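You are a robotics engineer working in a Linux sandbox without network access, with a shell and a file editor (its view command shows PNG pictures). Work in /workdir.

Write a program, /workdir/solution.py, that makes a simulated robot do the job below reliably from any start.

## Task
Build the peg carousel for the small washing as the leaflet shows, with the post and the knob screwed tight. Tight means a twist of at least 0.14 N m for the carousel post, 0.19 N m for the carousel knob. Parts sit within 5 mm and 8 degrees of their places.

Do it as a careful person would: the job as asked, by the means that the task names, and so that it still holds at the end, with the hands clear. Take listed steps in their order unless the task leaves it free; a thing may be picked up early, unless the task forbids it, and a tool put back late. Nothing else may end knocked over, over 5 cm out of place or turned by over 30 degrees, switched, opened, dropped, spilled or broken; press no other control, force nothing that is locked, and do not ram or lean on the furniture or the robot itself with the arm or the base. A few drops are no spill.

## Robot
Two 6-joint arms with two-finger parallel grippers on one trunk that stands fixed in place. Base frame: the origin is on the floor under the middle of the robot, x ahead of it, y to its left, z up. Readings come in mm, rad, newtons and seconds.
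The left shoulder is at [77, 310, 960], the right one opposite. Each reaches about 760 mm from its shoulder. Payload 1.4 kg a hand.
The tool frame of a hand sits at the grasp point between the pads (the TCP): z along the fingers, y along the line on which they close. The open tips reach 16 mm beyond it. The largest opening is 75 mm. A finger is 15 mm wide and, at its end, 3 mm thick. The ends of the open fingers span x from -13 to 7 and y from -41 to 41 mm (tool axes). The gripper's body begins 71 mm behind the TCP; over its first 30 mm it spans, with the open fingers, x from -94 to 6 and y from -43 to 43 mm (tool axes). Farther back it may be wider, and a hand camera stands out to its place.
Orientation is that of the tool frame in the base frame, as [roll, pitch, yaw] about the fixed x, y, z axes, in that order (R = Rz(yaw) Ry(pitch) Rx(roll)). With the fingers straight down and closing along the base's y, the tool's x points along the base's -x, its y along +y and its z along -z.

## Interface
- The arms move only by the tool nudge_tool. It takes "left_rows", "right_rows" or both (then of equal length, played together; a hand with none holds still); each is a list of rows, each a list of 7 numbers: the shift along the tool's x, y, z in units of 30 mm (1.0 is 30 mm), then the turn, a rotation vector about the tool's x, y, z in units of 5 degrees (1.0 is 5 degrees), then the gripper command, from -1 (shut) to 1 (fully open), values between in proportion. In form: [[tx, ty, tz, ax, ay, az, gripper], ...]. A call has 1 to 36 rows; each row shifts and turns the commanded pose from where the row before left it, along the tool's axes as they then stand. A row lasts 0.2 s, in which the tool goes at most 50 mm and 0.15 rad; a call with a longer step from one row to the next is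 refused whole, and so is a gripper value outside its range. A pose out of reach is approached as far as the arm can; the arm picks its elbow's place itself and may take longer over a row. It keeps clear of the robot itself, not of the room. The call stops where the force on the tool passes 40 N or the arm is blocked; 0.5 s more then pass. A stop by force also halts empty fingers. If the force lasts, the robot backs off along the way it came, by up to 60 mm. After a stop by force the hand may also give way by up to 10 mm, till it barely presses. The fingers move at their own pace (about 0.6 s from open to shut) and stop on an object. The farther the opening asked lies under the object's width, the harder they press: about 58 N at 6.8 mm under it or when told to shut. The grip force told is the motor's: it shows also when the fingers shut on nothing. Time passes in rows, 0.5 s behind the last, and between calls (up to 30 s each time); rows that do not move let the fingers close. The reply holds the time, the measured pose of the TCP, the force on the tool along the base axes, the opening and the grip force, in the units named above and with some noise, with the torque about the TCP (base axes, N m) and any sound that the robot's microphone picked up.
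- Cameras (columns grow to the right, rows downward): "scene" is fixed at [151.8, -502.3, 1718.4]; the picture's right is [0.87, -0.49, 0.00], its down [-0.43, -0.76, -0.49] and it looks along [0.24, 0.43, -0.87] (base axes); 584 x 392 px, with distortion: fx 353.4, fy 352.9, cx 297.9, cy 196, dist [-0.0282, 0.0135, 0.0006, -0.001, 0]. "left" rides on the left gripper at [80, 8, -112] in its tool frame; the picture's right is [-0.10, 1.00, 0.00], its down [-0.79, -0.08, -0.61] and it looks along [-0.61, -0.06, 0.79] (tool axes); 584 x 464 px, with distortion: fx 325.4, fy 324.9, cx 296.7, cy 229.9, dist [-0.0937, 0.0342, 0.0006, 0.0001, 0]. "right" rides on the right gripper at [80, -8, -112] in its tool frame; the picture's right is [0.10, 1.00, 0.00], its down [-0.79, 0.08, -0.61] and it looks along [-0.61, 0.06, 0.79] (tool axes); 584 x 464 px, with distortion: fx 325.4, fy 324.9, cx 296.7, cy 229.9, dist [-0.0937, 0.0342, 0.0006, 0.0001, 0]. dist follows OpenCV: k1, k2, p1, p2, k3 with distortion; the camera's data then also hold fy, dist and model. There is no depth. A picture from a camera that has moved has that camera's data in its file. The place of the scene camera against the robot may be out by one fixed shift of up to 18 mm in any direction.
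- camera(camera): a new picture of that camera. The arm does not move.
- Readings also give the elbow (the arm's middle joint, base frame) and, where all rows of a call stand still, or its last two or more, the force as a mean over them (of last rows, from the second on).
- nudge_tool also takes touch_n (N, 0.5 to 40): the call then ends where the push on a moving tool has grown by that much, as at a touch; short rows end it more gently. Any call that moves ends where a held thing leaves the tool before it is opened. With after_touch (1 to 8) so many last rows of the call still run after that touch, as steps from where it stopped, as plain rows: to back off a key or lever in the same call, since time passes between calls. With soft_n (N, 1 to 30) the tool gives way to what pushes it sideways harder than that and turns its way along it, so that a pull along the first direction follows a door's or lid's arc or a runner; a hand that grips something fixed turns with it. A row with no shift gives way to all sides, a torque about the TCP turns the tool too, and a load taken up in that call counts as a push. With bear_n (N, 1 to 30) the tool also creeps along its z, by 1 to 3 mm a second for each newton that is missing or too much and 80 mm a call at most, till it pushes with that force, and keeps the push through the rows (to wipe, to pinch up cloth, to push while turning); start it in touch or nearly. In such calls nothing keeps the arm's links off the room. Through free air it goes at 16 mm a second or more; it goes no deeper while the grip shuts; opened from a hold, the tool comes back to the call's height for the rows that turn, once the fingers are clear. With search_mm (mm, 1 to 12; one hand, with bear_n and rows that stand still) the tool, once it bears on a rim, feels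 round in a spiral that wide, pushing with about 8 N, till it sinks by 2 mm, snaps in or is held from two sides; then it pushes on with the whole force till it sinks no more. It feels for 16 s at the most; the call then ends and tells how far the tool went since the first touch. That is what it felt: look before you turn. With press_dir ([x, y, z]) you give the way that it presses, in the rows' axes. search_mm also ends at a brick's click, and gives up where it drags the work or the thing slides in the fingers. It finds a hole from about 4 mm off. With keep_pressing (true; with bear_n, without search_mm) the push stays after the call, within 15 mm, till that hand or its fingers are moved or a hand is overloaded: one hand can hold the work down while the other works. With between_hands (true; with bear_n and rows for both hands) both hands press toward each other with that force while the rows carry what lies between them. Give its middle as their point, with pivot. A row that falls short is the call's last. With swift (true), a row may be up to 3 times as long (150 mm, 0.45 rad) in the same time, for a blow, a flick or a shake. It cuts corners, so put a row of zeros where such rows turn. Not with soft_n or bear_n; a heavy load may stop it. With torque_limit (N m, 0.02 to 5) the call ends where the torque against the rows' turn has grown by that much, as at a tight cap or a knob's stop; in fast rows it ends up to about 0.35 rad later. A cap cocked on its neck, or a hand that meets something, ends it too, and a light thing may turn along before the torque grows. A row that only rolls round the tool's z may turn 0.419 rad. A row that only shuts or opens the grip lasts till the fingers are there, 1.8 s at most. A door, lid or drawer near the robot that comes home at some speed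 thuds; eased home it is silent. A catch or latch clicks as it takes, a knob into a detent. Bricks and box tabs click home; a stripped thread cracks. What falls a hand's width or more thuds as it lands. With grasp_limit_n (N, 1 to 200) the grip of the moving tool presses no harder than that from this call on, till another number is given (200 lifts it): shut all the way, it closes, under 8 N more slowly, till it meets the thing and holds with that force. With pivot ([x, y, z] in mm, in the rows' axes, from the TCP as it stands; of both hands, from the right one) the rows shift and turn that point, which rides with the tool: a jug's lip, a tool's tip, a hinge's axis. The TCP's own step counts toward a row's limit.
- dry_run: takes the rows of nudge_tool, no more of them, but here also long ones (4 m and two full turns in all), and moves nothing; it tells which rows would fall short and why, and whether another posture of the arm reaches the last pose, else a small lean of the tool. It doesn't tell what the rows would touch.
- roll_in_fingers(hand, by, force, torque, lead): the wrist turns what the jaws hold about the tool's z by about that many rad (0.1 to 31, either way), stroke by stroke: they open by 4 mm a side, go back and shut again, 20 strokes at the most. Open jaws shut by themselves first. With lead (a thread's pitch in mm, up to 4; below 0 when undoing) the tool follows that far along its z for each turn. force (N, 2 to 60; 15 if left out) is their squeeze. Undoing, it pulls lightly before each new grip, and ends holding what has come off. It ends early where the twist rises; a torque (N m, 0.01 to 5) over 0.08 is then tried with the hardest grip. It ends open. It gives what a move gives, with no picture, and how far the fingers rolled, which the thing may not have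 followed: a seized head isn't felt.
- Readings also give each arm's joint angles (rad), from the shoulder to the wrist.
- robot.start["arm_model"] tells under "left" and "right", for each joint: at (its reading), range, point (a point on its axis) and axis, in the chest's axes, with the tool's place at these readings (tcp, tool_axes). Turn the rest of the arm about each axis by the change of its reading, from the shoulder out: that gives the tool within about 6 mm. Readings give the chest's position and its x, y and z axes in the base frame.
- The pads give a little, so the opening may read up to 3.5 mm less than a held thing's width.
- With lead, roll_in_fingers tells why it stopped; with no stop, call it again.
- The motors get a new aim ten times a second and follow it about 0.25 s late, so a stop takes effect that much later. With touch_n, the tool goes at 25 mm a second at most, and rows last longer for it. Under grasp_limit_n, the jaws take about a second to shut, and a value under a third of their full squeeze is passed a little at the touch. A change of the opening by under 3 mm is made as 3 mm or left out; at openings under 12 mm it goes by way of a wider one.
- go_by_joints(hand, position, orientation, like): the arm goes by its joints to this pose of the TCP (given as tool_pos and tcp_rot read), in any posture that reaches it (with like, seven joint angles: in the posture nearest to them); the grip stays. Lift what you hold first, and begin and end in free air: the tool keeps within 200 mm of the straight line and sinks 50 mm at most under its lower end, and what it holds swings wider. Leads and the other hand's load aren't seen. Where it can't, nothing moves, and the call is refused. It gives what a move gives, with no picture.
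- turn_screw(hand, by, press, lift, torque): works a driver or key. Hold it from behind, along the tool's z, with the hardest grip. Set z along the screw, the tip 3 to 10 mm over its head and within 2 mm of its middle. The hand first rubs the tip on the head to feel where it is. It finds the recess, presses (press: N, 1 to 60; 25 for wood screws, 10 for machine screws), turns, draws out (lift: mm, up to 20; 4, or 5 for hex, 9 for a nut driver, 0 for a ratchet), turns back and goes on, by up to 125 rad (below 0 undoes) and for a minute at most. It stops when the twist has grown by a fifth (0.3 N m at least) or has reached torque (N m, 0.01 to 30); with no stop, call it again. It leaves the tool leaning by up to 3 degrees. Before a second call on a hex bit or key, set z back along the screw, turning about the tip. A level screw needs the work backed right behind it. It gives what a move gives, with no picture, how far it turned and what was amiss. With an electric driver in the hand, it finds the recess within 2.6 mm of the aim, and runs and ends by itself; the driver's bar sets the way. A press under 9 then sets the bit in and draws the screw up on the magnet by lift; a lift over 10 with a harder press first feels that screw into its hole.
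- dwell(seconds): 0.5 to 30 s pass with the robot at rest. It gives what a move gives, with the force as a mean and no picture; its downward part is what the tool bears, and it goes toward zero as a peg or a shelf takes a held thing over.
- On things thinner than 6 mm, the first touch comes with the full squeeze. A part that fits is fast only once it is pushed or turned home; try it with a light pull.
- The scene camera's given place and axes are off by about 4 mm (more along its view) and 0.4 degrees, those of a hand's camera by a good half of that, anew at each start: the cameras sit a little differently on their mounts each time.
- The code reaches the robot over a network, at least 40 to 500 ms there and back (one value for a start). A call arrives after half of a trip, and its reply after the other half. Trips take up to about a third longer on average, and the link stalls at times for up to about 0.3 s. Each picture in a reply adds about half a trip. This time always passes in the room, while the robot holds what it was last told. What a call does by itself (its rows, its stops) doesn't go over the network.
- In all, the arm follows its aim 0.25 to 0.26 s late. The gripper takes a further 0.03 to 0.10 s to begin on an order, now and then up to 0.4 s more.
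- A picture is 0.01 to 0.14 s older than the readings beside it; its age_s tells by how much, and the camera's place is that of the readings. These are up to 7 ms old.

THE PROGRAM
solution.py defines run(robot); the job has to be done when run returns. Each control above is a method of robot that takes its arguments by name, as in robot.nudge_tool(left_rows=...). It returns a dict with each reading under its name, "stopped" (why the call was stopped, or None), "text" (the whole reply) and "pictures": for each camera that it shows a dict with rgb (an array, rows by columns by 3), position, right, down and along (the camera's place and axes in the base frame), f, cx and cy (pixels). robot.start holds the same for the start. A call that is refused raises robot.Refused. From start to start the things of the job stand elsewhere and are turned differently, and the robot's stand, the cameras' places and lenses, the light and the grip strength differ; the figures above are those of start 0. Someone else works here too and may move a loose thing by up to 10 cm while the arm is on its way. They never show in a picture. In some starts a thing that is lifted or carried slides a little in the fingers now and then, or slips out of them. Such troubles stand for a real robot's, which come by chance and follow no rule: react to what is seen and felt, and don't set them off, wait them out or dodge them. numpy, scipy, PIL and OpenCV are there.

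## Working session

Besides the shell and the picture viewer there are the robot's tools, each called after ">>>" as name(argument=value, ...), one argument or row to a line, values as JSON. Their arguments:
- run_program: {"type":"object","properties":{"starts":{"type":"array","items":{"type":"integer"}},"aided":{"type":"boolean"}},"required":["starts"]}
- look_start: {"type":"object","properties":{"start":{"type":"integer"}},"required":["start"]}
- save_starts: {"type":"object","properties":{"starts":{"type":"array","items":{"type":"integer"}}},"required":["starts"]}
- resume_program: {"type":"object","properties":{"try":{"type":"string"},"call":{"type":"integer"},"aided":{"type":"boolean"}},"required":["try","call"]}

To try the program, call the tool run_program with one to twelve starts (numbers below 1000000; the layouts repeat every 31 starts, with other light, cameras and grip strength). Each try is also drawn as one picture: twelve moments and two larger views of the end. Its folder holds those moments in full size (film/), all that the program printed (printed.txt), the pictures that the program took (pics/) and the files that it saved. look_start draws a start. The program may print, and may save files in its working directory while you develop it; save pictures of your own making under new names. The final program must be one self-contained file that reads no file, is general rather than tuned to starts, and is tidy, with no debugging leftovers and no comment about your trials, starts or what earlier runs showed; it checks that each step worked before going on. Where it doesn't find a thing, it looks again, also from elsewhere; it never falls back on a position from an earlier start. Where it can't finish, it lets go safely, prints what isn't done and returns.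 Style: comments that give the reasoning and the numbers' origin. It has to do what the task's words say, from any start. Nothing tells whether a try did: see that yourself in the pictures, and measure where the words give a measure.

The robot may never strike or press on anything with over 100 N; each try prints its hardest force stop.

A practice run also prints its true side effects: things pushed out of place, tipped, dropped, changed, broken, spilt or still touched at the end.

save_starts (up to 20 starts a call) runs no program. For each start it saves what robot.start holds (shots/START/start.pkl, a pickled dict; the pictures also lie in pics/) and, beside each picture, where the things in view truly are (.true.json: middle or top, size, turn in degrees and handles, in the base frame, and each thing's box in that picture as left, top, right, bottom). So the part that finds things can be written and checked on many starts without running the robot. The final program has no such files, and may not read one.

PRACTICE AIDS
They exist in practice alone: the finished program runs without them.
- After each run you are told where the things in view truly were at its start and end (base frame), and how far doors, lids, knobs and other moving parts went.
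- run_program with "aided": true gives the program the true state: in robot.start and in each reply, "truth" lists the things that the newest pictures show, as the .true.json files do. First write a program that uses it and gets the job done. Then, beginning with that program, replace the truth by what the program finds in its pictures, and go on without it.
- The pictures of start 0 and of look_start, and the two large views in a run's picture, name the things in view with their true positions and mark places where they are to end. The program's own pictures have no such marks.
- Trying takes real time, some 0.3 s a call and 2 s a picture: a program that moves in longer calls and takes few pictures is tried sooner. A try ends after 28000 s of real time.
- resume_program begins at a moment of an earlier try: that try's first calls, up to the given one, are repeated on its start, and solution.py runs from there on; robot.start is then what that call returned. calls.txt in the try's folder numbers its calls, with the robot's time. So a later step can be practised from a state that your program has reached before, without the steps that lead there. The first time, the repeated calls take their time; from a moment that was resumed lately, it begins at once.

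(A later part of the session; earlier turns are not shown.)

```bash
cd /workdir/dev; cat mock.py; cat lg.sh; cat ov.py | head -40
```

```text
"""ideal robot, perception stubbed: finds exceptions and planning dead ends"""
import sys, time, traceback, os
os.environ['OMP_NUM_THREADS']='1'; os.environ['OPENBLAS_NUM_THREADS']='1'
from dl import *
class Refused(Exception): pass
class Mock:
    Refused=Refused
    def __init__(s,n,out):
        s.start=shot(n); s.r=dict(s.start); s.cmd={h:read_pose(s.start,h) for h in BASES}; s.op={h:75. for h in BASES}; s.q={h:joints_for(h,s.cmd[h]) for h in BASES}; s.t=0; s.M=None; s.out=out; s.n=0; s.worst=[]; s.hint=0; s.pics=0; s.tm={}
    def log(s,*a): print('[%d %.0fs]'%(s.n,s.t),*[np.round(x,2) if isinstance(x,(np.ndarray,float)) else x for x in a],file=s.out,flush=True)
    def spend(s,dt):
        s.t+=dt; f=sys._getframe(2); names=[]
        while f: names.append(f.f_code.co_name); f=f.f_back
        k=next((n for n in names if n in('park','witness','watch','travel','arrive','set_opening','stroke','slide','shoot','glide','settle') and not (n=='travel' and {'park','witness','watch'}&set(names)) and not (n=='glide' and {'slide','stroke'}&set(names))),'other'); s.tm[k]=s.tm.get(k,0)+dt
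    def reply(s,stopped=None,extra=None):
        r=dict(s.r,stopped=stopped,time_s=s.t); s.n+=1
        for h in BASES:
            T=s.act(h); r[h+'_tool_pos']=T[:3,3].tolist(); r[h+'_tcp_rot']=Rotation.from_matrix(T[:3,:3]).as_euler('xyz').tolist(); r[h+'_opening']=s.op[h]
        if extra: r[extra]=''
        return r
    def act(s,h):
        q=joints_for(h,s.cmd[h]); s.q[h]=np.clip(s.q[h],q-Hand.LAG,q+Hand.LAG); return chain(h,s.q[h])[0]
    def check(s,h,T):
        M=s.M; hand=M.hands[h]; q=joints_for(h,T)
        if joint_room(joints_for(h,s.cmd[h]))<-.004: s.log('OUT OF RANGE',h,q); s.worst.append((-99,s.n,'range'))
        f=sys._getframe(2); names=[]
        while f: names.append(f.f_code.co_name); f=f.f_back
        g=s.room.clearance(q,s.local); return g,[n for n in names if n not in('call','send','<module>','one','build','<lambda>','glide')]
    def nudge_tool(s,**k):
        h='left' if 'left_rows' in k else 'right'; rows=np.array(k[h+'_rows']); assert len(rows)<=36; hand=s.M.hands[h]
        want=(rows[-1,6]+1)*37.5; stopped=None
        if want<1 and s.op[h]>s.hint+2: s.op[h]=s.hint-1; s.spend(.6)
        elif want>=1: s.op[h]=want
        s.room=Room(hand,s.M.world.all(s.kind) if s.kind else (),()); s.local=cached(hand_balls,round(max(s.op[h],s.hint+4 if want<1 else 0))); gs=[]; oth=hand.other.balls(s.M.world.joints[hand.other.side]); og=99
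        for i,row in enumerate(rows):
            d=np.r_[row[:3]*30,row[3:6]*5*DEG]
            if np.linalg.norm(d[:3])>50 or np.linalg.norm(d[3:])>.15: raise Refused('long row')
            s.cmd[h]=s.cmd[h]@from_step(d); s.spend(max(.2,np.linalg.norm(d[:3])/25 if 'touch_n' in k else 0)); gs.append(s.check(h,s.act(h)))
            me=hand.balls(joints_for(h,s.cmd[h])); og=min(og,(cdist(me[:,:3],oth[:,:3])-me[:,3:]-oth[:,3]).min())
            if 'torque_limit' in k and i>5 and s.kind and s.M.turned[s.kind]>1500: stopped='the torque grew'; s.cmd[h]=s.act(h); break
        g,names=min(gs,key=lambda x:x[0])
        if g<-1.5 and not hand.held or g<-3: s.log('TIGHT %.1f'%g,names); s.worst.append((round(float(g),1),s.n,'/'.join(names[:3])))
        if og<30: s.log('NEAR OTHER %.0f'%og,names); s.worst.append((round(og),s.n,'other '+'/'.join(names[:3])))
        s.spend(.8); return s.reply(stopped)
    def go_by_joints(s,hand,position,orientation,like):
        s.cmd[hand]=pose(Rotation.from_euler('xyz',orientation).as_matrix(),position); s.spend(1.3); return s.reply()
    def camera(s,camera):
        d=dict(s.start['pictures'][camera]); T=s.act(camera)@s.M.world.mounts[camera]
        d.update(position=T[:3,3],right=T[:3,0],down=T[:3,1],along=T[:3,2]); s.spend(.9); s.pics+=1
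        return dict(s.reply(),pictures={camera:d})
def see(s,picture,side,openings,focus=(),most=8):
    for t in s.things:
        t.sight=None
        if t in focus or t.holder or t.kind in UNMISTAKABLE:
            T=s.in_camera(side,t)[0]
            n=len(seen_edges(picture,t.shape,T,s.bodies(side,openings,[t]))[0])
            if n>=12 and np.linalg.norm(T[:3,3])<(600 if t.kind in UNMISTAKABLE else 470): t.sight=True; t.doubted=False
            t.n=n
    RB[0].log('look',side,' '.join('%s:%d'%(t.kind,t.n) for t in focus))
World.see=see
def why(hand,q,local):
    W=hand.world; r=Room(hand); out={}; B=r.bodies; O=r.other
    r.bodies=[]; out['other']=r.clearance(q,local); r.other=O[:len(Room.TRUNK)]; out['trunk/table']=r.clearance(q,local)
    for t,b in zip([t for t in W.things if t.holder!=hand.side],B):
        r.bodies=[b]; k=t.kind+'*'*t.fitted; out[k]=min(out.get(k,99),r.clearance(q,local))
    return ' '.join('%s %.0f'%kv for kv in sorted(out.items(),key=lambda kv:kv[1])[:2])
_tr=Hand.travel
def travel(s,T,opening=None):
    try: _tr(s,T,opening)
    except NoWay:
        l=s.outline(max(opening or 0,s.reading('opening'))); RB[0].log('NOWAY',sys._getframe(1).f_code.co_name,s.side,'reach' if not s.reaches(T,0) else '',s.tool()[:3,3].round(),'[',why(s,s.world.joints[s.side],l),'] ->',T[:3,3].round(),'[',why(s,s.joints(T),l),']'); raise
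Hand.travel=travel
RB=[None]
def one(n,seedn=0):
    out=open('/tmp/mock/%d.txt'%n,'w'); rb=RB[0]=Mock(n,out); prog.note=rb.log; rb.kind=None
    M=rb.M=Builder(rb); W=M.world; rs=np.random.default_rng(n+100*seedn); t0=time.process_time(); troubles=[]
    prog.print=lambda *a:troubles.append(a[0])
    for h in BASES: W.errors[h][:9]=rs.normal(size=9)*W.PRIOR[:9]*.7
    def survey():
        seed(W,shot_truth(n)); M.fence(); W.charted=TABLE_Z
    M.survey=survey
    g0=M.grip
    def grip(hand,thing,grasp):
        rb.hint=grasp.width; g0(hand,thing,grasp)
        if thing.kind!='foot': thing.T=from_step(rs.normal(size=6)*[.7,.1,.7,.4*DEG,1.5*DEG,.4*DEG])@thing.T
    M.grip=grip
    s0=M.screw
    def screw(kind):
        rb.hint=ROUND_GRIPS[kind][0]; rb.kind=kind; s0(kind); rb.kind=None
        t=W.one(kind); t.T[2,3]=W.one('foot').T[2,3]+(24 if kind=='post' else 226)
    M.screw=screw
    try: M.build(); M.finish()
    except Exception: rb.log(traceback.format_exc()); troubles.append('EXC '+traceback.format_exc().split('\n')[-2])
    w={}
    for g,c,k in rb.worst: w.setdefault(k,[]).append((g,c))
    print(n,'%.0fs robot %.0fs cpu %d pics'%(rb.t,time.process_time()-t0,rb.pics),[(t[:60],troubles.count(t)) for t in dict.fromkeys(troubles) if 'built' not in t],{k:(len(v),min(v)) for k,v in w.items()},flush=True)
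    rb.log({k:round(v) for k,v in rb.tm.items()})
    return M
if __name__=='__main__':
    os.makedirs('/tmp/mock',exist_ok=True)
    for a in sys.argv[1:]: one(int(a),int(os.environ.get('SEED',0)))
#!/bin/bash
# lg.sh RUN [from-pattern] [to-pattern] ; LOOK=1 shows looks
f=$(ls -d /workdir/runs/$1*)/log.txt
sed -n "/${2:-.}/,/${3:-ZZZZ}/p" $f | { if [ -z "$LOOK" ]; then grep -v "\] look\|\] arrive\|CHECKPOINT"; else sed 's/\(arrive [a-z]* [0-9.]* \[[^]]*\]\).*/\1/'; fi; } | cut -c1-${W:-170}
"""python ov.py RUN out cols scale ids... ; id may be N or N:x,y,w (crop in upright picture); prefix r for raw"""
from dl import *
import glob
run=glob.glob('/workdir/runs/%s*'%sys.argv[1])[0]; L=loads(run+'/looks.pkl'); ims=[]; sc=float(sys.argv[3])
for a in sys.argv[4:]:
    raw=a[0]=='r'; a=a.lstrip('r'); i=int(a.split(':')[0]); i%=len(L); l=L[i]; f,c,d=l['lens']
    P=Picture(dict(rgb=cv2.imread(run+'/look%03d.png'%i)[...,::-1].copy(),f=f[0],fy=f[1],cx=c[0],cy=c[1],dist=d,right=[1,0,0],down=[0,1,0],along=[0,0,1],position=[0,0,0]))
    B=[] if raw else [(hand_outline(l['open'][h]),l['tools'][h]) for h in BASES]+[(SHAPES[k],T) for k,T in l['things']]
    if B: B.append((finger_edges(l['open'][l['side']]),l['tools'][l['side']]))
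    if ':' in a:
        x,y,w=map(int,a.split(':')[1].split(',')); k=max(1,round(584*sc/w)); im=overlay(P,B,k); h=w*464//584
        x=min(max(x-w//2,0),584-w); y=min(max(y-h//2,0),464-h); im=im[k*y:k*(y+h),k*x:k*(x+w)]
    else: im=overlay(P,B,2)
    ims.append(cv2.resize(im,(int(584*sc),int(464*sc)),interpolation=cv2.INTER_AREA))
sheet(ims,'/workdir/v/a.png',int(sys.argv[2]),1,sys.argv[4:])
```

```bash
cd /workdir/dev; ls /workdir/runs | tail -8; ls /workdir/runs/032*4/ | grep -v look | head -30; sed -n 95,251p src/b_shapes.py
```

```text
031_start1
031_start4
032_start0
032_start1
032_start13
032_start20
032_start4
032_start9
calls.txt
ck_00.pkl
ck_00f.pkl
ck_01.pkl
ck_end.pkl
film
film.png
log.txt
pics
printed.txt
prog_used.py
solution.py
tape.pkl
        distance, direction = max(np.hypot(eye[0], eye[1]), 1e-6), np.arctan2(eye[1], eye[0])
        for r0, z0, r1, z1 in self.cones[self.cones[:, 3] - self.cones[:, 1] > 2.5]:
            k = (r1 - r0) / (z1 - z0)
            c = (r0 + k * (eye[2] - z0)) / distance
            if abs(c) < 1:
                n = max(2, round((z1 - z0) / self.spacing))
                z = z0 + (z1 - z0) * (np.arange(n) + 0.5) / n
                r = r0 + k * (z - z0)
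                for a in direction + np.array([-1, 1]) * np.arccos(c):
                    points.append(np.c_[r * np.cos(a), r * np.sin(a), z])
                    tangents.append(np.tile(np.array([k * np.cos(a), k * np.sin(a), 1]) / np.hypot(k, 1), (n, 1)))
        return np.concatenate(points), np.concatenate(tangents)

    def own_edges(self, eye, most):
        """About so many of the edge points and tangents that the body itself doesn't hide from eye."""
        points, tangents = self.edges(eye)
        shown = np.flatnonzero(~self.hides(eye, points))
        shown = shown[::1 + len(shown) // most]
        return points[shown], tangents[shown]

    def hides(self, eye, points, slack=0.6):
        """Which points the body hides from eye; a point within slack of its surface stays seen."""
        ray = points - eye
        length = np.linalg.norm(ray, axis=1)
        ray, end = ray / length[:, None], length - slack
        hidden = np.zeros(len(points), bool)
        with np.errstate(all="ignore"):
            for planes in self.hulls:
                rate = ray @ planes[:, :3].T
                t = (planes[:, 3] - 0.03 - planes[:, :3] @ eye) / rate
                entry, leave = np.where(rate < 0, t, 0).max(1), np.where(rate >= 0, t, 1e9).min(1)
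                hidden |= (entry < leave) & (entry < end)
            for r0, z0, r1, z1 in self.cones:
                if z0 == z1:
                    t = (z0 - eye[2]) / ray[:, 2]
                    r = np.hypot(eye[0] + t * ray[:, 0], eye[1] + t * ray[:, 1])
                    hidden |= (t > 0) & (t < end) & (r > min(r0, r1)) & (r < max(r0, r1))
                    continue
                k = (r1 - r0) / (z1 - z0)
                r = r0 + k * (eye[2] - z0)
                a = ray[:, 0] ** 2 + ray[:, 1] ** 2 - (k * ray[:, 2]) ** 2
                b = ray[:, :2] @ eye[:2] - r * k * ray[:, 2]
                root = np.sqrt(b * b - a * (eye[0] ** 2 + eye[1] ** 2 - r * r))
                for t in ((-b - root) / a, (-b + root) / a):
                    z = eye[2] + t * ray[:, 2]
                    hidden |= (t > 0) & (t < end) & (z > min(z0, z1)) & (z < max(z0, z1))
        return hidden

    def beyond(self, points, gap):
        """Whether all points are that far outside the body's bounds."""
        return (np.maximum(self.low - points, points - self.high).max(1) > gap).all()

    def distance(self, points):
        """How far each point is from the body; 0 within it."""
        d = np.full(len(points), 1e9)
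        for T, half in self.boxes:
            d = np.minimum(d, np.linalg.norm(np.maximum(np.abs(apply(T, points)) - half, 0), axis=1))
        if len(self.cones):
            p = np.c_[np.hypot(points[:, 0], points[:, 1]), points[:, 2]][:, None] - self.cones[:, :2]
            side = self.cones[:, 2:] - self.cones[:, :2]
            t = np.clip((p * side).sum(2) / (side * side).sum(1), 0, 1)
            with np.errstate(all="ignore"):
                s = p[..., 1] / side[:, 1]
                inside = ((s >= 0) & (s < 1) & (s * side[:, 0] > p[..., 0])).sum(1) % 2 == 1
            d = np.minimum(d, np.where(inside, 0, np.linalg.norm(p - t[..., None] * side, axis=2).min(1)))
        return d


# The kit's measures, taken from close pictures of its parts. Each part's origin is under its middle.
TABLE_Z, TRAY_Z = 755.0, 761.0
SOCKETS = [at(yaw=60 * k) @ at(31) for k in range(6)]  # on the hub
TENON_X, EYE_X = -55.5, 52.8  # along an arm
PEG_HOLDERS = [at(x, y) for y in (-124.2, -62.2, -0.2) for x in (-95, -33)]  # from their tray's middle
POST_HOLDER = at(85, 116)
ARM_RESTS = [at(6, y) for y in range(-134, 87, 44)]


def make_shapes():
    foot = Shape("pale", 3.5).turned(
        [(0, 0), (75, 0), (75, 16), (71, 20), (8.5, 20), (8.5, 23.7), (3.1, 23.7), (3.1, 32), (0, 32)], faint=(1,))
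    dish = Shape("teal", 3.5).turned([(10, 0), (56, 0), (66, 22), (62.9, 22), (53.9, 3.9), (10, 3.9), (10, 0)], (6,))
    post = Shape("pale").turned([(0, 0), (11, 0), (11, 11.5), (11, 150), (7, 150), (7, 200.6), (5.5, 202), (3.8, 202),
                                 (3.8, 209), (3, 210), (0, 210)], faint=(4, 6, 7, 8))
    hub = Shape("pale").turned([(7.5, 0), (44, 0), (44, 4), (12, 4), (12, 47.8), (7.5, 47.8), (7.5, 0)], (0, 3, 6))
    for T in SOCKETS:
        hub.socket(T, 16.1, 11.1, 2.65, 4, 25.9, lower_edges=False)
    arm = Shape("teal").box(-63, -48.5, -4.85, 4.85, 0, 34).box(-63, 42.5, -4.85, 4.85, 22.6, 34)
    arm.socket(at(EYE_X), 14.6, 11.6, 2.95, 20.4, 34).rect(-63, 42.5, 9.7, 34, sides=(0, 2, 3))
    arm.rect(-48.5, 42.5, 9.7, 22.6, sides=(0, 2)).rect(-63, -48.5, 9.7, 0)
    arm.uprights([-63], 9.7, 0, 34).uprights([-48.5], 9.7, 0, 22.6)
    disc = Shape("pale").turned([(12.7, 0), (41, 0), (41, 3), (18, 3), (18, 13.8), (12.7, 13.8), (12.7, 0)], (6,))
    knob = Shape("teal", 2).turned([(0, 0), (17, 0), (17, 17), (12.1, 21.7), (0, 21.7)])
    peg = Shape("yellow", 2).turned([(0, 50), (10.5, 50), (10.5, 61), (8, 64), (0, 64)], faint=(2,))
    peg.box(-6.5, 6.5, -4.9, 4.9, 0, 50).uprights((-6.5, 6.5), 9.8, 0, 48).rect(-6.5, 6.5, 9.8, 0)
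    peg_tray, arm_tray = Shape(None, 3), Shape(None, 3)
    for tray in (peg_tray, arm_tray):
        for s in (-1, 1):
            tray.box(*sorted((s * 127, s * 134)), -169, 169, -6, 10).box(-134, 134, *sorted((s * 162, s * 169)), -6, 10)
        tray.box(-134, 134, -169, 169, -6, -1)
    for T in PEG_HOLDERS:
        peg_tray.socket(T, 15.2, 11.8, 2.7, 0, 23.8)
    peg_tray.socket(POST_HOLDER, 24.1, 24.1, 2.55, 0, 40)
    for T in ARM_RESTS:
        T = T @ at(EYE_X)
        arm_tray.box(-10, 10, -9.8, 9.8, 0, 20.4, T).rect(-10, 10, 19.6, 20.4, T).uprights((-10, 10), 19.6, 0, 20, T)
    kit = {"foot": foot.cored((30, 18), (60, 18)), "dish": dish.cored((30, 2), (48, 2)), "post": post.cored([(0, 0, 10), (0, 0, 195)]),
           "hub": hub.cored((10, 44), (18, 2)), "arm": arm.cored([(-55, 0, 28), (40, 0, 28)], [(-55, 0, 5), (-55, 0, 20)]),
           "disc": disc.cored((30, 2)), "knob": knob.cored((8, 13)), "peg": peg.cored((7, 52), [(-4, 0, 4), (-4, 0, 44)], [(4, 0, 4), (4, 0, 44)]),
           "peg tray": peg_tray, "arm tray": arm_tray,
           "leaflet": Shape().box(0, 10, -250, 250, 0, 330, turn(y=15)).rect(0, 10, 500, 0)}
    return {kind: shape.finished() for kind, shape in kit.items()}


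SHAPES = make_shapes()
SLEEVE = Shape().box(-9, 9, -9, 9, -1, 24)  # stands for a peg's holder before the tray is found

# A finger's cross-sections as the cameras show them: z, x from, x to and thickness, in tool axes.
FINGER = [(16, -7, 6, 3.5), (0, -20, 6.5, 6), (-12, -32, 7, 7.8), (-30, -55, 7.6, 14), (-47, -100, 8.2, 20.5),
          (-64, -102, 10, 26)]


def hand_outline(opening):
    """The gripper, a little enlarged, as that which hides things from its own camera."""
    hand = Shape().box(-100, 13, -opening / 2 - 31, opening / 2 + 31, -135, -60)
    for s, (a, b) in itertools.product((-1, 1), zip(FINGER, FINGER[1:])):
        hand.hull([(x, s * (opening / 2 + y), z) for z, x0, x1, thick in (a, b) for x in (x0, x1) for y in (0, thick)], 1.2)
    return hand


def finger_edges(opening):
    """The fingers' straight edges; where they show tells how the camera sits on the hand."""
    fingers = Shape(None, 2.2)
    for s in (-1, 1):
        for a, b in (((6, 3.5, 14), (6.3, 7.3, -9)), ((7.1, 9.05, -17), (8.1, 20.4, -47)), ((6, 0, 15.7), (6, 3, 15.7)),
                     ((-9.7, 0.4, 12), (-29.9, 1.5, -8)), ((5.4, 0.4, 12), (8.3, 1.5, -40))):
            fingers.line(*[(x, s * (opening / 2 + y), z) for x, y, z in (a, b)])
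    return fingers


def hand_balls(opening):
    """Balls (x, y, z, radius) that cover the fingers, the gripper's body and the camera on its stalk."""
    balls = []
    table = np.array(FINGER)[::-1]
    for z in (16, 12, 8, 4, 0, -5, -10, -16, -23, -30, -38, -47, -56, -64):
        x0, x1, thick = (np.interp(z, table[:, 0], table[:, k]) for k in (1, 2, 3))
        for x, y, s in itertools.product(np.linspace(x0, x1, 2 + int((x1 - x0) / (6 - z / 7))), (0, thick), (-1, 1)):
            balls.append((x, s * (opening / 2 + y), z, 0))
    balls = [(x, y, z, max(0, -z / 12)) for x, y, z, _ in balls]  # farther from the tips, more room is left
    balls += [(x, y, z, 15) for x in range(-84, 1, 21) for y in (-33, -11, 11, 33) for z in (-72, -90)]
    balls += [(-44, 0, z, 38) for z in (-105, -135, -165)] + [(x, 0, -114, 15) for x in (-5, 10, 25, 40, 55)]
    return np.array(balls + [(84, 0, -117, 29)])


def link_balls(points, axes):
    """Balls that cover the forearm and the wrist with its yaw motor, in the base frame."""
    forearm = [(*p, 45) for p in np.linspace(points[2], points[3], 6)]
    return np.array(forearm + [(*(points[4] + axes[4] * out), 36) for out in (45, 72)])
```

```bash
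cd /workdir/dev; W=150 ./lg.sh 032_start4 "fitting the post" | head -70; cat /workdir/runs/032_start4/printed.txt | head -20
```

```text
[79 155s] ===== fitting the post
[79 155s] plan 38.81 right post grasp 30 spin 0 2
[89 169s] in hand [-5.69  0.14 -0.97  0.04  1.52  0.63]
[91 178s] view [ 0.43 -0.82 -0.37]
[93 178s] carried [-8.45 -2.5  26.82]
[95 198s] view [ 0.75 -0.24 -0.62]
[99 200s] hover [-7.99  3.17  5.31]
[103 202s] hover [ 3.1  -1.46  5.04]
[107 204s] hover [-1.19 -0.62  2.56]
[111 206s] hover [ 2.61 -0.14  4.99]
[111 206s] TROUBLE the post can't be lined up
[114 212s] ===== fitting the post
[117 225s] view [ 0.43 -0.82 -0.37]
[119 225s] carried [-0.01 -0.96 17.46]
[121 250s] view [ 0.75 -0.24 -0.62]
[125 251s] hover [-4.71 -0.62  4.69]
[129 254s] hover [3.5  1.52 7.26]
[133 256s] hover [4.02 1.76 8.01]
[137 258s] hover [3.94 0.76 8.1 ]
[137 258s] TROUBLE the post can't be lined up
[140 266s] ===== fitting the post
[142 276s] view [ 0.43 -0.82 -0.37]
[144 276s] carried [-2.8  -1.47 21.76]
[146 295s] view [ 0.79 -0.04 -0.62]
[150 297s] hover [-4.82  0.84  3.62]
[154 299s] hover [ 3.11 -1.29  7.66]
[158 301s] hover [ 2.98 -0.29  8.18]
[162 303s] hover [ 4.28 -2.11  8.5 ]
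[162 303s] TROUBLE the post can't be lined up
[173 323s] TEXT ["stopped in row 6 (right hand): the force on the tool changed by as much as was asked; the commanded pose now lies on the row's line,
[176 325s] ===== fitting the post
[180 329s] find post [256  96] 0.43/0.9/90 0.34/0.9/90
[180 329s] find post [180  64] 0.00/1.0/90 0.34/1.0/90
[180 329s] find post [209  64] 0.44/1.0/90 0.34/1.0/90
[180 329s] find post [198  58] 0.47/1.0/90 0.34/1.0/90
[180 329s] find post [118  89] 0.27/0.9/90 0.27/0.9/90
[180 329s] find post [148 104] 0.26/0.8/90 0.28/0.8/90
[180 329s] find post [132  90] 0.27/0.9/90 0.27/1.0/90
[180 329s] missing ['post'] []
[182 334s] find post [168 123] 0.53/1.0/90 0.34/1.0/90
[182 334s] find post [150  66] 0.00/1.0/90 0.39/1.0/90
[182 334s] find post [171  76] 0.48/1.0/90 0.37/1.0/90
[182 334s] find post [236 124] 0.00/1.0/90 0.00/1.0/90
[182 334s] find post [160 114] 0.42/1.0/90 0.41/0.9/90
[182 334s] find post [224 120] 0.00/1.0/90 0.00/1.0/90
[182 334s] find post [64 64] 0.22/1.0/90 0.26/1.0/90
[182 334s] missing ['post'] [[871. -11. 766.]]
[185 346s] find post [13 96] 0.26/0.7/0 0.21/1.0/90 0.26/0.5/90
[185 346s] find post [52 93] 0.44/1.0/90 0.57/1.0/90
[185 346s] find post [105  64] 0.36/1.0/90 0.32/1.0/90
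[185 346s] find post [215  64] 0.38/1.0/90 0.33/1.0/90
[185 346s] find post [173  50] 0.41/1.0/90 0.31/1.0/90
[185 346s] find post [249  78] 0.39/1.0/90 0.34/1.0/90
[185 346s] find post [224  67] 0.24/1.0/90 0.35/1.0/90
[185 346s] missing ['post'] [[1103. -242.  766.]]
[187 353s] find post [282 123] 0.51/1.0/90 0.34/1.0/90
[187 353s] find post [41 96] 0.58/0.7/90 0.38/0.8/90
[187 353s] find post [143 122] 0.45/1.0/90 0.36/1.0/90
[187 353s] find post [273  95] 0.46/1.0/90 0.29/1.0/90
[187 353s] find post [283  96] 0.33/0.7/90 0.30/0.7/90
[187 353s] find post [223  34] 0.38/0.9/90 0.33/0.8/90
[187 353s] find post [176  93] 0.27/1.0/90 0.27/1.0/90
[187 353s] missing ['post'] [[ 940.  -63.  766.]
 [ 567. -609.  766.]]
[189 360s] find post [50 24] 0.43/1.0/90 0.37/1.0/90
[189 360s] find post [254  31] 0.35/1.0/90 0.33/1.0/90
[189 360s] find post [69 31] 0.00/0.9/90 0.46/0.9/90
[189 360s] find post [247  25] 0.33/0.9/90 0.34/1.0/90
[189 360s] find post [84 31] 0.00/1.0/90 0.00/0.9/90
[189 360s] find post [172  32] 0.34/1.0/90 0.27/1.0/90
fitting the dish: the dish or its place can't be made out
fitting the post: the post can't be lined up
fitting the post: the post can't be lined up
fitting the post: the post can't be lined up
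fitting the post: no post is to be found where a hand can take it
fitting the post: no post is to be found where a hand can take it
fitting the post: no post is to be found where a hand can take it
fitting the post: no post is to be found where a hand can take it
fitting the post: no post is to be found where a hand can take it
Not done: fitting the post and all after it.
715s real, 410s robot, fitted 1
```

```bash
cd /workdir/dev; cat ed.py; grep -n "from_step\|to_step" src/*.py | cut -c1-140; sed -n 1,45p src/e_finder.py
```

```text
def sub(p,*pairs):
    p='/workdir/dev/src/'+p; s=open(p).read()
    for a,b in zip(pairs[::2],pairs[1::2]):
        assert s.count(a)>=1,a; s=s.replace(a,b)
    open(p,'w').write(s)
def cut(p,a,b,new):
    p='/workdir/dev/src/'+p; s=open(p).read(); i=s.index(a); j=s.index(b,i) if b else len(s)
    open(p,'w').write(s[:i]+new+s[j:])
src/a_geometry.py:72:def from_step(d):
src/a_geometry.py:77:def to_step(T):
src/c_picture.py:181:        return self.guess @ from_step(self.step if step is None else step)
src/d_world.py:60:        return self.true_chain(side, self.joints[side])[0] @ from_step(self.errors[side][self.NOISE])
src/d_world.py:98:        return self.mounts[side] @ from_step(self.errors[side][self.SEAT])
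src/d_world.py:164:            thing.T = from_step(to_step(frame @ motion @ inv(frame) @ thing.T))  # the detour keeps rounding errors from 
src/d_world.py:178:            thing.T = thing.T @ from_step(change[thing.index])
src/f_hands.py:106:                step = to_step(inv(self.command) @ T)
src/g_moves.py:180:        note("in hand", to_step(grasp.T @ thing.T) / [1, 1, 1, DEG, DEG, DEG])
src/g_moves.py:224:                if np.abs(to_step(inv(hand.tool()) @ T) * [1, 1, 1, 150, 150, 150]).max() > 10 or hand.asked < 75:
src/h_job.py:309:        note("after", thing.sight, to_step(inv(parent.T @ seat) @ thing.T) / [1, 1, 1, DEG, DEG, DEG])


# ---------------------------------------------------------------------------- finding things

KIT = {"dish": 1, "arm": 6, "knob": 1, "peg": 6, "hub": 1, "disc": 1, "foot": 1, "post": 1}  # the surest to find first
# The ways a part rests on a flat floor, each with the yaws in which it looks different.
ROUND, HALVES = [0], (range(0, 180, 6), range(180, 360, 6))
RESTS = {kind: [(np.eye(4), ROUND)] for kind in ("dish", "knob", "disc", "foot")}
RESTS["hub"] = [(np.eye(4), range(0, 60, 6))]
# An arm lies with its eye on a rest, with its eye on the floor, or on either side.
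RESTS["arm"] = list(itertools.product([np.eye(4), at(-48.5) @ turn(y=10.4) @ at(48.5)]
                                      + [at(z=6.8) @ turn(y=-1.8) @ turn(x=side) for side in (-90, 90)], HALVES))
RESTS["peg"] = [(np.eye(4), range(0, 180, 30))] + [
    (at(z=half) @ turn(y=90 - (10.5 - half) * 1.15) @ turn(z=roll), range(0, 360, 12)) for half, roll in ((6.5, 0), (4.9, 90))]
RESTS["post"] = [(np.eye(4), ROUND)] + [(at(z=11) @ turn(y=90), yaws) for yaws in HALVES]
TRAYS = {"arm tray": ("arm", ARM_RESTS), "peg tray": ("peg", PEG_HOLDERS)}
YAW_SIGMA = {"arm": 5, "hub": 5, "peg": 20}  # the other parts are round


class Finder:
    """Searches one picture of a hand camera for the things that the world doesn't know."""
    CELL = 16  # px of the halved picture: so far a shape can be shifted and still look the same

    def __init__(self, world, picture, side, openings, least_share):
        self.world, self.picture, self.side, self.openings = world, picture, side, openings
        self.least_share = least_share  # of a thing has to show; where much is hidden, a wrong pose may fit as well
        self.small = picture.halved()
        self.hints = []  # places where something may be that has to be seen from nearer or from another side

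    def known(self):
        return [t for t in self.world.things if t.kind in KIT and not t.doubted]

    def prepare(self, kind):
        """Maps of the kind's colour and of edges, kept to where the table isn't hidden by the hands or by known parts."""
        small = self.small
        small.pose = self.world.tool(self.side) @ self.world.mount(self.side)
        height, width = small.rgb.shape[:2]
        points = small.on_level(np.stack(np.meshgrid(np.arange(width), np.arange(height)), -1), TRAY_Z)
        bodies = self.world.bodies(self.side, self.openings, [t for t in self.world.things if t not in self.known()])
        free = np.zeros((height, width), np.float32)
        free.flat[unhidden(apply(inv(small.pose), points), bodies)] = 1
        self.tints = np.pad(small.colour_map(SHAPES[kind].colour) * free, small.PAD)[None]
        self.edges = small.edge_maps() * np.pad(cv2.dilate(free, np.ones((3, 3))), small.PAD)

    def matches(self, kind, pixel, reach):
```

```bash
cd /workdir/dev; W=170 ./lg.sh 032_start1 "tightening the post" "fitting the hub" | grep -v "^\[.*find" | head -60; W=170 ./lg.sh 032_start20 "tightening the knob" | grep -v "find\|TEXT" | head -70
```

```text
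[1389 2198s] ===== tightening the knob
[1389 2198s] strokes left 10 56.66 -105.34
[1397 2220s] stroke 161.38 False False [0.1, 0.63, 0.05] [0.6, -1.4, 2.5]
[1399 2222s] height [367.02 180.83 987.33]
[1403 2240s] stroke 323.01 False False [0.0, -0.18, 0.06] [0.7, -1.6, 1.1]
[1405 2241s] height [367.51 182.04 986.88]
[1409 2260s] stroke 484.35 False False [0.19, 0.29, 0.03] [-0.6, -1.4, 1.8]
[1411 2261s] height [367.86 182.87 986.43]
[1415 2279s] stroke 646.04 False False [0.08, -0.29, 0.05] [-3.6, -0.5, 0.8]
[1417 2281s] height [367.6  182.59 985.97]
[1421 2299s] stroke 807.46 False False [-0.01, -0.28, 0.08] [-2.8, -0.6, 0.3]
[1423 2300s] height [365.07 181.45 984.04]
[1427 2319s] stroke 968.94 False False [0.06, 0.47, 0.08] [-1.6, -0.5, 0.5]
[1429 2320s] height [363.9  181.6  983.57]
[1433 2338s] stroke 1130.61 False False [0.1, 0.41, 0.07] [2.1, -1.1, 0.3]
[1435 2340s] height [364.77 182.36 983.12]
[1439 2358s] stroke 1292.19 False False [-0.13, 0.31, 0.04] [4.0, 0.0, 3.3]
[1441 2360s] height [364.14 181.69 982.67]
[1445 2379s] stroke 1453.78 False False [0.19, 0.49, 0.05] [0.5, 0.8, -0.8]
[1447 2380s] height [366.05 181.21 982.23]
[1451 2398s] stroke 1615.19 False False [0.05, 0.11, 0.05] [1.4, -1.8, 4.5]
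[1453 2400s] height [366.71 181.81 981.78]
[1457 2417s] stroke 1776.65 False False [0.08, 0.51, 0.07] [-1.5, -1.0, 2.0]
[1459 2419s] height [366.71 181.25 981.33]
[1463 2437s] stroke 1938.16 False False [-0.03, -0.34, 0.06] [0.0, -2.0, -0.1]
[1465 2438s] height [364.68 181.2  981.13]
[1469 2458s] stroke 2097.05 True False [0.08, 0.2, -0.15] [0.5, -0.4, 0.7]
[1472 2460s] height [364.8  180.24 981.13]
[1476 2477s] stroke 2124.95 False None [-0.32, 0.13, 0.15] [0.6, 1.0, 6.0]
[1478 2478s] height [364.15 178.73 980.82]
[1482 2495s] stroke 2283.86 False False [-0.14, -0.05, 0.48] [-2.3, -0.1, -0.3]
[1484 2496s] height [362.57 176.17 980.82]
[1488 2515s] stroke 2442.97 False False [0.03, -0.04, 0.47] [-2.5, 1.5, 0.6]
[1490 2516s] TROUBLE the carousel isn't where it was
[1495 2532s] ===== tightening the knob
[1495 2532s] strokes left 5 68.45 -111.55
[1504 2562s] stroke 2621.1 False False [-0.06, -0.09, 0.48] [0.4, -0.7, 0.4]
[1506 2563s] height [361.18 184.71 981.05]
[1510 2583s] stroke 2798.41 False False [0.07, -0.04, 0.43] [2.3, -0.2, 0.1]
[1512 2584s] height [358.41 187.89 980.6 ]
[1516 2604s] stroke 2975.04 False False [-0.13, -0.1, 0.54] [1.8, 0.4, 0.8]
[1518 2606s] height [356.77 191.1  979.98]
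[1522 2626s] stroke 3151.45 False False [-0.04, -0.09, 0.58] [2.1, -0.6, 0.7]
[1524 2627s] height [353.29 192.93 979.42]
[1528 2646s] stroke 3328.3 False False [-0.03, -0.07, 0.58] [1.2, -0.8, 0.9]
[1530 2648s] height [353.52 195.96 979.42]
[1530 2648s] TROUBLE the knob doesn't get tight
[1533 2657s] ===== tightening the knob
[1533 2657s] strokes left 0 70.61 -109.39
[1537 2664s] TROUBLE the knob doesn't get tight
[1540 2670s] ===== tightening the knob
[1540 2670s] strokes left 5 70.12 -109.88
[1547 2690s] TROUBLE the knob doesn't get tight
[1550 2696s] ===== tightening the knob
[1550 2696s] strokes left 0 70.97 -109.03
[1554 2706s] TROUBLE the knob doesn't get tight
[1557 2712s] ===== tightening the knob
[1557 2712s] strokes left 0 70.51 -109.49
[1561 2720s] TROUBLE the knob doesn't get tight
[1564 2725s] ===== tightening the knob
[1564 2725s] strokes left 0 70.26 -109.74
[1568 2734s] TROUBLE the knob doesn't get tight
[1571 2740s] ===== tightening the knob
[1571 2740s] strokes left 5 70.26 -109.74
[1575 2749s] TROUBLE the knob doesn't get tight
[1575 2749s] dish:5 peg:9 peg:9 peg:9 peg?:9 disc:6 peg tray post peg:10 peg:10 foot:6 hub:7 leaflet arm:9 arm:9 arm:7 arm:5 arm tray arm(7):11!T knob arm:5
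[1577 2755s] 5025s real, 2755s robot, fitted 11sed: read error on /workdir/runs/032_start1: Is a directory
```

```bash
cd /workdir/dev; sed -i 's|f=$(ls -d /workdir/runs/$1\*)/log.txt|f=$(ls -d /workdir/runs/$1* \| head -1)/log.txt|' lg.sh; W=170 ./lg.sh 032_start1 "tightening the post" "fitting the hub" | grep -v "^\[.*find\|height" | head -50; W=170 ./lg.sh 032_start20 "tightening the post" "fitting the hub" | grep -v "find\|TEXT\|height" | head -70;  W=170 ./lg.sh 032_start9 "tightening the post" "fitting the hub" | grep -v "find\|TEXT\|height" | head -70
```

```text
[143 311s] ===== tightening the post
[143 311s] strokes left 0 72.11 -107.89
[153 348s] stroke 179.51 False False [-0.15, 0.31, 0.07] [1.9, -0.4, 0.1]
[159 373s] stroke 359.03 False False [-0.36, 0.12, 0.03] [3.3, 1.0, 0.2]
[165 394s] stroke 538.44 False False [-0.38, -0.03, 0.06] [2.2, 0.2, -0.5]
[171 416s] stroke 717.15 False False [-0.29, 0.04, 0.02] [1.5, 2.1, 0.2]
[177 439s] stroke 896.5 False False [-0.22, -0.01, 0.05] [3.3, 0.9, -0.5]
[183 462s] stroke 1075.5 False False [-0.15, -0.01, 0.05] [3.8, 1.9, -0.7]
[189 483s] stroke 1254.56 False False [-0.12, -0.01, 0.09] [3.1, -0.3, 0.0]
[195 505s] stroke 1434.19 False False [-0.19, 0.15, 0.07] [4.9, 1.3, -0.8]
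[200 519s] TEXT ['stopped in row 6 (left hand): the torque grew by the amount asked; the commanded pose is now the measured one'] | stopped
[200 519s] stroke 1451.38 True False [-0.21, -0.23, -0.03] [2.4, 1.3, 2.5]
[207 530s] TEXT ['stopped in row 5 (left hand): the torque grew by the amount asked; the commanded pose is now the measured one'] | stopped
[207 530s] stroke 1451.9 False stopped in row 5 (left hand): the torque grew by the amount asked; the commanded pose is now the measured one [-0.17, -0.03, 0.07] [-2.2, 1
[211 537s] TEXT ['left hand out of reach, approached as far as the arm can: row 3 (row 3: joint 4 at its end (1 is at the shoulder); short by 11.0 mm and 0.0 rad)'] 
[211 537s] TROUBLE the arm fell short of a pose
[214 542s] ===== fitting the hub
[202 365s] ===== tightening the post
[202 365s] strokes left 0 76.74 -103.26
[213 400s] stroke 179.47 False False [-0.1, 0.23, 0.06] [3.3, 1.4, 1.1]
[219 420s] stroke 359.16 False False [-0.15, 0.37, 0.05] [3.8, 1.4, -0.4]
[225 444s] stroke 538.9 False False [-0.22, 0.45, 0.05] [3.7, 1.4, 1.1]
[231 466s] stroke 718.18 False False [-0.19, 0.42, 0.05] [3.5, 0.9, 0.6]
[237 486s] stroke 898.38 False False [-0.18, 0.36, 0.03] [2.6, 1.4, 0.3]
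[243 506s] stroke 1078.28 False False [-0.22, 0.43, 0.03] [3.7, 1.0, -0.2]
[249 527s] stroke 1258.37 False False [-0.2, 0.49, 0.05] [4.3, 1.8, 2.2]
[255 548s] stroke 1438.37 False False [-0.2, 0.42, 0.05] [3.3, 1.0, 0.2]
[261 569s] stroke 1617.66 False False [-0.16, 0.46, 0.21] [3.0, -3.0, 5.3]
[267 591s] stroke 1796.71 False False [-0.21, 0.63, 0.24] [2.9, -5.1, 6.9]
[269 592s] TROUBLE the carousel isn't where it was
[272 603s] ===== tightening the post
[272 603s] strokes left 0 67.8 -112.2
[279 618s] stroke 1798.96 True False [0.13, 0.2, -0.19] [3.8, -0.8, 2.5]
[286 636s] stroke 1814.32 False stopped in row 22 (left hand): the torque grew by the amount asked; the commanded pose is now the measured one [-0.11, -0.16, 0.03] [-1.0,
[292 645s] ===== fitting the hub
[129 215s] ===== tightening the post
[129 215s] strokes left 0 87.68 -92.32
[138 243s] stroke 179.6 False False [-0.01, 0.36, 0.09] [5.2, 0.3, 1.2]
[144 262s] stroke 359.34 False False [-0.1, 0.33, 0.03] [3.8, 0.2, 0.2]
[150 280s] stroke 539.15 False False [-0.06, 0.11, 0.04] [2.5, 1.0, 0.6]
[156 299s] stroke 718.85 False False [-0.2, 0.35, 0.01] [3.6, 1.0, 0.4]
[162 317s] stroke 898.14 False False [-0.21, -0.13, 0.03] [2.1, 1.6, -0.1]
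[168 336s] stroke 1077.67 False False [-0.24, -0.08, 0.05] [2.4, 1.5, 0.0]
[174 354s] stroke 1257.7 False False [0.09, 0.5, 0.04] [4.5, -0.3, -0.3]
[180 373s] stroke 1437.12 False False [-0.13, -0.09, 0.03] [2.8, 2.2, -1.1]
[186 391s] stroke 1597.69 True False [0.03, 0.11, -0.19] [-1.5, 1.3, -3.8]
[193 407s] stroke 1625.82 False None [-0.43, 0.07, 0.28] [4.0, 2.8, 7.5]
[199 424s] stroke 1804.52 False False [0.09, 0.12, 0.13] [2.7, -2.3, 0.7]
[205 443s] stroke 1983.18 False False [-0.2, 0.45, 0.28] [4.2, -2.0, 5.1]
[207 444s] TROUBLE the carousel isn't where it was
[211 453s] ===== tightening the post
[211 453s] strokes left 5 82.13 -97.87
[219 474s] stroke 2157.0 True False [0.24, 0.13, -0.14] [-2.9, -0.5, -0.2]
[222 476s] TROUBLE the carousel isn't where it was
[225 484s] ===== tightening the post
[225 484s] strokes left 5 79.2 -100.8
[233 506s] stroke 2311.7 True False [-0.07, -0.18, -0.11] [-4.4, 2.1, 0.3]
[240 519s] stroke 2317.71 False stopped in row 10 (left hand): the torque grew by the amount asked; the commanded pose is now the measured one [-0.02, 0.07, 0.0] [0.9, 0.
[246 526s] ===== fitting the hub
```

```bash
cd /workdir/dev; W=120 ./lg.sh 032_start20 "fitting the hub" "tightening the knob" | grep -v "find\|TEXT\|height\|missing\|view\|plan" | awk '{ $2=""; print }' | tr '\n' ';' | sed 's/=====/\n=====/g' | sed 's/\[[0-9]*  / /g' | cut -c1-1100 | head -32
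```

```text
 
===== fitting the hub; in hand [ 0.05 5.36 -0.65 1. 0.04 0.5 ]; carried [ 0.14 4.93 70.96]; hover [ 0.73 0.24 57.82]; hover [ 1.14 -0.65 52.83]; hover [ 1.61 -1.8 54.93]; hover [ 1.37 -1.43 54.72]; probe [ 0.34 -0.15 47.89] [0.3, 0.3, 1.1]; pushed [ 0.89 -0.29 -0.33] [-1.3, -0.9, 1.4]; after True [ 0.17 -0.41 0.27 -0.23 -0.29 0.68]; 
===== fitting the arm; in hand [ 1.63 -0.8 -0.4 -1. 0.1 0.57]; carried [ 1.47 -2.32 35.93]; hover [-1.24 1.22 24.26]; hover [-2.28 2.44 25.66]; hover [-2.2 2.19 25.98]; hover [-1.71 1.88 25.02]; probe [-0.6 1.21 18.81] [0.0, -0.5, 1.2]; pushed [-0.16 0.73 -0.89] [-0.1, -0.6, 4.1]; after True [-0.96 -0.57 -3.94 -1.02 3.98 -0.16]; 
===== fitting the arm; in hand [ 0.42 -0.81 2.38 -1.53 1.63 0.41]; carried [ 2.24 0.65 35.3 ]; hover [-1.83 -0.6 24.72]; hover [-1.9 -2.16 24.77]; hover [-1.22 -2.64 24.7 ]; hover [-1.93 -2.54 25.04]; probe [ 2.2 2.53 20.54] [0.1, 0.6, 13.7]; hover [-3.64 -4.03 24.96]; hover [-2.58 -3.3 25.13]; hover [-2.76 -3.53 24.95]; hover [-3.29 -3.79 24.36]; probe [ 1.77 1.28 20.34] [0.1, 0.1, 13.2]; hover [-4.03 -4.01 24.12]; hover [-2.93 -2.6 24.88]; hover [-3.31 -2.69 24.45]; hover [-3.29 -3.14 24.77]; probe [ 1.19 1.52 20.33] [-2.5, 1.3, 10.4]; hover [-3.87 -3.73 23.94]; hover [-3.39 -2.71 24.48]; hover [-3.24 -3.91 24.66]; hover [-3.1 -3.11 24.75]; probe [ 1.46 1.66 20.21] [0.4, 0.2, 8.2]; hover [-3.87 -3.35 25. ]; hover [-2.6 -3.25 24.79]; hover [-3.26 -3.29 24.66]; hover [-3.17 -3.56 24.63]; probe [ 1.9 1.47 20.11] [0.9, 0.1, 11.3]; hover [-3.65 -3.31 25.39]; hover [-2.42 -2.69 24.63]; hover [-2.95 -3.15 24.79]; hover [-3.07 -3.12 25.12]; probe [ 1.62 0.88 19.98] [0.5, -0.1, 11.3]; hover [-3.85 -3.63 24.23]; hover [-2.25 -3.67 24.46]; hover [-3.37 -3.79 24.64]; hover [-2.72 -3.7 24.46]; 
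===== fitting the arm; carried [-0.64 -0.41 34.63]; hover [-1.1 -0.6 24.27]; hover [-1.18 -1.72 24.33]; hover [-0.8 -1.6 24.9]; hover [-1.73 -2.25 25.09]; probe [ 2. 0.75 20. ] [0.6, -0.5, 9.5]; hover [-2.56 -2.02 24.81]; hover [-2.13 -2.16 24.79]; hover [-2.48 -2.71 24.8 ]; hover [-2.79 -2.49 24.29]; probe [ 0.96 1.11 20.27] [-0.1, -0.3, 9.6]; hover [-3.6 -3.63 24.83]; hover [-1.98 -2.61 24.58]; hover [-2.48 -2.91 24.47]; hover [-1.97 -2.84 24.62]; probe [ 0.99 1.91 20.03] [0.6, -0.1, 7.8]; hover [-3.91 -3.79 25.01]; hover [-2.71 -2.57 24.74]; hover [-3.33 -3.25 24.66]; hover [-2.72 -3.35 24.57]; probe [-0.4 -1.66 17.06] [2.2, -0.4, 0.5]; pushed [ 0.1 -1.89 -1.63] [0.7, 0.5, 1.5]; after True [-1.1 -0.53 -4.16 0.2 4.35 -0.39]; 
===== fitting the arm; in hand [-0.16 -0.03 2.2 -0.24 2.31 0.1 ]; carried [ 3.45 -2.92 31.18]; hover [-2.24 0.36 24.42]; hover [-2.71 1. 25.14]; hover [-1.84 1.29 24.58]; hover [-2.16 0.42 25.3 ]; probe [ 1.72 -1.83 21.49] [0.7, -0.5, 10.7]; hover [-6.03 2.84 24.15]; hover [-2.99 2.61 24.89]; hover [-3.67 2.42 25.36]; hover [-3.1 2.77 25.1 ]; probe [ 2.18 -1.68 22.03] [0.3, 0.2, 11.0]; hover [-4.48 3.33 24.66]; hover [-3.55 2.37 24.66]; hover [-3.78 2.45 25.06]; hover [-4.15 3.14 25.3 ]; probe [-1.64 1.14 17.41] [0.3, -0.8, 1.3]; pushed [-0.91 1.29 0.41] [0.5, -0.2, 8.5]; after True [-0.72 -0.36 -2.83 0.2 3.27 -0.45]; 
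===== fitting the arm; in hand [1.71 0.38 2.93 0.45 1.32 0.05]; carried [-1.8 2.74 32.75]; hover [-0.26 -0.61 24.54]; hover [ 0.11 -1.3 25.1 ]; hover [ 0.28 -1.42 24.81]; hover [ 0.6 -1.67 25.05]; probe [-1.44 3.34 20.63] [0.8, -0.3, 10.9]; hover [ 2.62 -2.9 23.86]; hover [ 2.04 -2.18 25.07]; hover [ 1.05 -2.41 24.51]; hover [ 1.81 -2.15 25.04]; probe [-0.66 1.93 19.8 ] [0.5, -0.5, 11.0]; hover [ 3.2 -3.34 24.88]; hover [ 2.06 -2.41 24.76]; hover [ 1.81 -2.1 24.56]; hover [ 2.63 -2.42 24.92]; probe [-0.85 2.7 20.21] [-0.3, -0.5, 9.1]; hover [ 2.46 -2.86 24.5 ]; hover [ 1.65 -2.15 24.66]; hover [ 1.6 -2.76 24.47]; hover [ 2.29 -3.09 24.93]; probe [ 0.06 0.48 20.16] [1.1, -0.3, 8.6]; hover [ 2.09 -2.35 24.98]; hover [ 1.85 -1.93 25.25]; hover [ 1.45 -2.19 24.91]; hover [ 1.44 -1.97 24.95]; probe [ 0.65 2.2 20.4 ] [0.1, -0.2, 10.5]; hover [ 0.75 -2.91 25.61]; hover [ 1.25 -2.68 25.12]; hover [ 1.59 -3.38 24.99]; hover [ 1.96 -2.79 24.84]; probe [ 0.02 2.31 20.58] [0.5, -0.5, 12.2]; hover [ 3.27 -2.74 23.7 ]; hover [ 1.79 -2.69 24.55]; hover [ 1.51 -2.75 24.74]; hover [ 1.06 -3.07 25.12]
===== fitting the arm; carried [-0.01 0.5 37.14]; hover [-1.24 -0.38 24.04]; hover [ 0.51 -1.42 24.8 ]; hover [ 1.34 -0.95 24.93]; hover [ 0.48 -1.43 24.94]; probe [-0.3 2.33 19.96] [1.0, -1.4, 8.2]; hover [ 2.31 -3.5 24.34]; hover [ 0.57 -1.8 24.56]; hover [ 0.79 -2.36 25.08]; hover [ 1.5 -2.25 24.64]; probe [ 0.98 -1.39 16.27] [2.4, -0.1, 0.5]; pushed [ 1.12 -1.49 0.33] [0.1, 0.8, 1.5]; after True [-0.83 -0.21 -2.95 -0.15 3.44 -0.16]; 
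===== fitting the arm; spin -100 -100.0 left; spun -51.07; in hand [-0.17 0.11 1.2 -0.21 0.17 -0.01]; carried [ 0.55 -2.25 37.06]; hover [-1.14 1.41 24.5 ]; hover [-1.67 1.98 25.52]; hover [-2.31 1.41 25.22]; hover [-1.71 1.58 25.71]; probe [ 0.75 -2.59 21.14] [-0.4, -0.1, 9.8]; hover [-3.9 2.73 24.52]; hover [-2.46 3.07 25.38]; hover [-2.6 3.46 25.19]; hover [-2.64 2.47 25.59]; probe [ 2.03 -0.45 20.88] [-0.9, -0.3, 10.0]; hover [-3.66 3.03 24.32]; hover [-2.45 2.56 24.83]; hover [-3.22 3.54 25.7 ]; hover [-2.92 3.06 24.72]; probe [ 0.28 0.19 20.6 ] [-1.1, -0.3, 10.6]; hover [-3.45 2.35 24.47]; hover [-2.62 3.15 25.22]; hover [-3.26 3.01 25.59]; hover [-3.34 3.9 25.01]; probe [-1.59 1.56 20.75] [-0.4, -0.2, 9.1]; hover [-2.45 2.59 24.52]; hover [-1.95 3.65 24.91]; hover [-2.04 3.4 25.06]; hover [-1.81 2.39 25.17]; probe [ 0.12 4.44 20.22] [-0.4, -0.1, 6.5]; hover [-2.81 1.04 25.27]; hover [-2.14 1.74 25.99]; hover [-2.03 0.87 25.25]; hover [-1.73 1.16 25.44]; probe [-0.74 -0.72 21.24] [-1.0, -0.7, 9.1]; hover [-2.13 -2.66 24.33]; hover [-1.33 1.07 25.06]; hover [-1.87 0.56 24.46]; h
===== fitting the arm; carried [-0.5 1.56 36.04]; hover [-0.72 1.24 24.08]; hover [-1.16 2.51 25.32]; hover [-1.04 2.44 25.1 ]; hover [-1.63 2.42 26.11]; probe [ 0.62 -0.85 20.95] [-0.2, -0.3, 10.2]; hover [-2.21 1.49 23.86]; hover [-1.25 2.59 24.66]; hover [-1.89 2.56 25.31]; hover [-1.56 2.98 25.04]; probe [ 0.1 1.5 18.45] [0.5, -0.3, 0.9]; pushed [ 0.35 1.52 -0.63] [-1.4, -0.2, 3.7]; after True [-0.74 0.37 -2.22 -1.34 2.74 0.06]; 
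===== fitting the arm;[501.  768.];[505.  768.]];[507.  768.];[507.  768.];[506.  768.];[507.  768.]];[505.  768.];[504.  768.];[505.  768.];[505.  768.];[505.  768.]];[505.  768.];[502.  768.];[508.  768.]];[505.  768.];[506.  768.];[506.  768.]];[505.  768.];[504.  768.];[506.  768.];[505.  768.]]; relay [ 391.47 -158.86 769.89]; in hand [ 0.97 -0.14 0.17 6.78 0.29 0.97]; TROUBLE there is no room for the hand; 
===== fitting the arm; relay [ 391.37 -158.85 771.29]; in hand [ 5.71 -5.96 0.49 -1.46 0.1 1.52]; spin -30 -30.0 left; spun -55.85; in hand [ 1.22 -1.3 7.72 -0.85 1.26 0.38]; carried [ 2.12 0.42 26.43]; hover [-0.43 -0.78 25.83]; hover [-0.95 -1.01 25. ]; hover [ 0.06 -1.91 26.03]; hover [-0.8 -2.13 26.21]; probe [-0.38 0.37 20.74] [-2.3, -0.8, 0.9]; hover [-0.07 -1.47 26.98]; hover [-0.3 -1.61 26.82]; hover [-0.22 -1.67 26.55]; hover [-1.09 -1.64 26.89]; probe [-0.3 -0.45 21.1 ] [0.6, -0.3, 0.2]; hover [ 0.13 -2.44 26.82]; hover [ 0.87 -1.18 26.6 ]; hover [ 0.77 -2. 26.43]; hover [ 0.62 -1.16 26.99]; probe [ 0.89 0.36 17.86] [-1.7, -0.5, 1.6]; pushed [ 2.2 -0.51 -0.51] [0.0, 0.5, 1.6]; hover [-1.18 -1.18 26.89]; hover [-1.62 -1.56 26.3 ]; hover [-1.31 -1.31 26.11]; hover [-1.43 -1.74 26.11]; probe [-1.19 0.09 20.68] [-1.6, -0.3, 2.1]; hover [-0.92 -1.38 27.28]; hover [-0.39 -0.22 26.6 ]; hover [-0.58 -0.87 26.76]; hover [-0.18 -1.25 26.37]; probe [-0.28 0.69 19.88] [-0.3, 0.8, 1.2]; hover [-0.36 -1.85 26.93]; hover [-0.39 -1.73 26.91]; hover [-0.55 -1.68 26.07]; hover [-0.76 -2.2 26
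===== fitting the disc; in hand [ 1.73 -0.51 0.74 -0.47 -0.42 0.28]; carried [ 0.89 0.74 34.95]; hover [ 0.04 0.73 13.12]; hover [ 2.09 0.39 14.24]; hover [ 1.94 -0.42 14.92]; hover [ 2.6 -0.16 15.36]; TROUBLE the disc can't be lined up; 
===== fitting the disc; carried [-0.69 -1.13 34.93]; hover [-1.11 -0.38 13.18]; hover [ 1.18 -1.86 14.14]; hover [ 0.47 -2.92 14.38]; hover [ 0.81 -2.35 13.88]; probe [ 0.26 -1.4 6.19] [1.6, -1.0, 0.7]; pushed [ 0.24 -1.18 0.33] [-2.6, 1.2, 7.1]; after True [ 0.35 -0.39 0.95 0.07 -0.27 -0.24]; 
===== fitting the knob; in hand [-1.21 -3.37 0.55 -0.61 0.6 -0.65]; carried [-0.2 1.93 21.21]; hover [-0.01 -0.3 4.21]; hover [ 2.17 -0.7 5.89]; hover [ 2.34 -0.66 6.25]; hover [ 2.48 -0.39 5.86]; pushed [ 1.61 -0.43 0.81] [0.7, -0.9, 5.6]; start thread 100; after False [-0. -0. 0. -0. -0. -0.]; 
===== tightening the knob;
```

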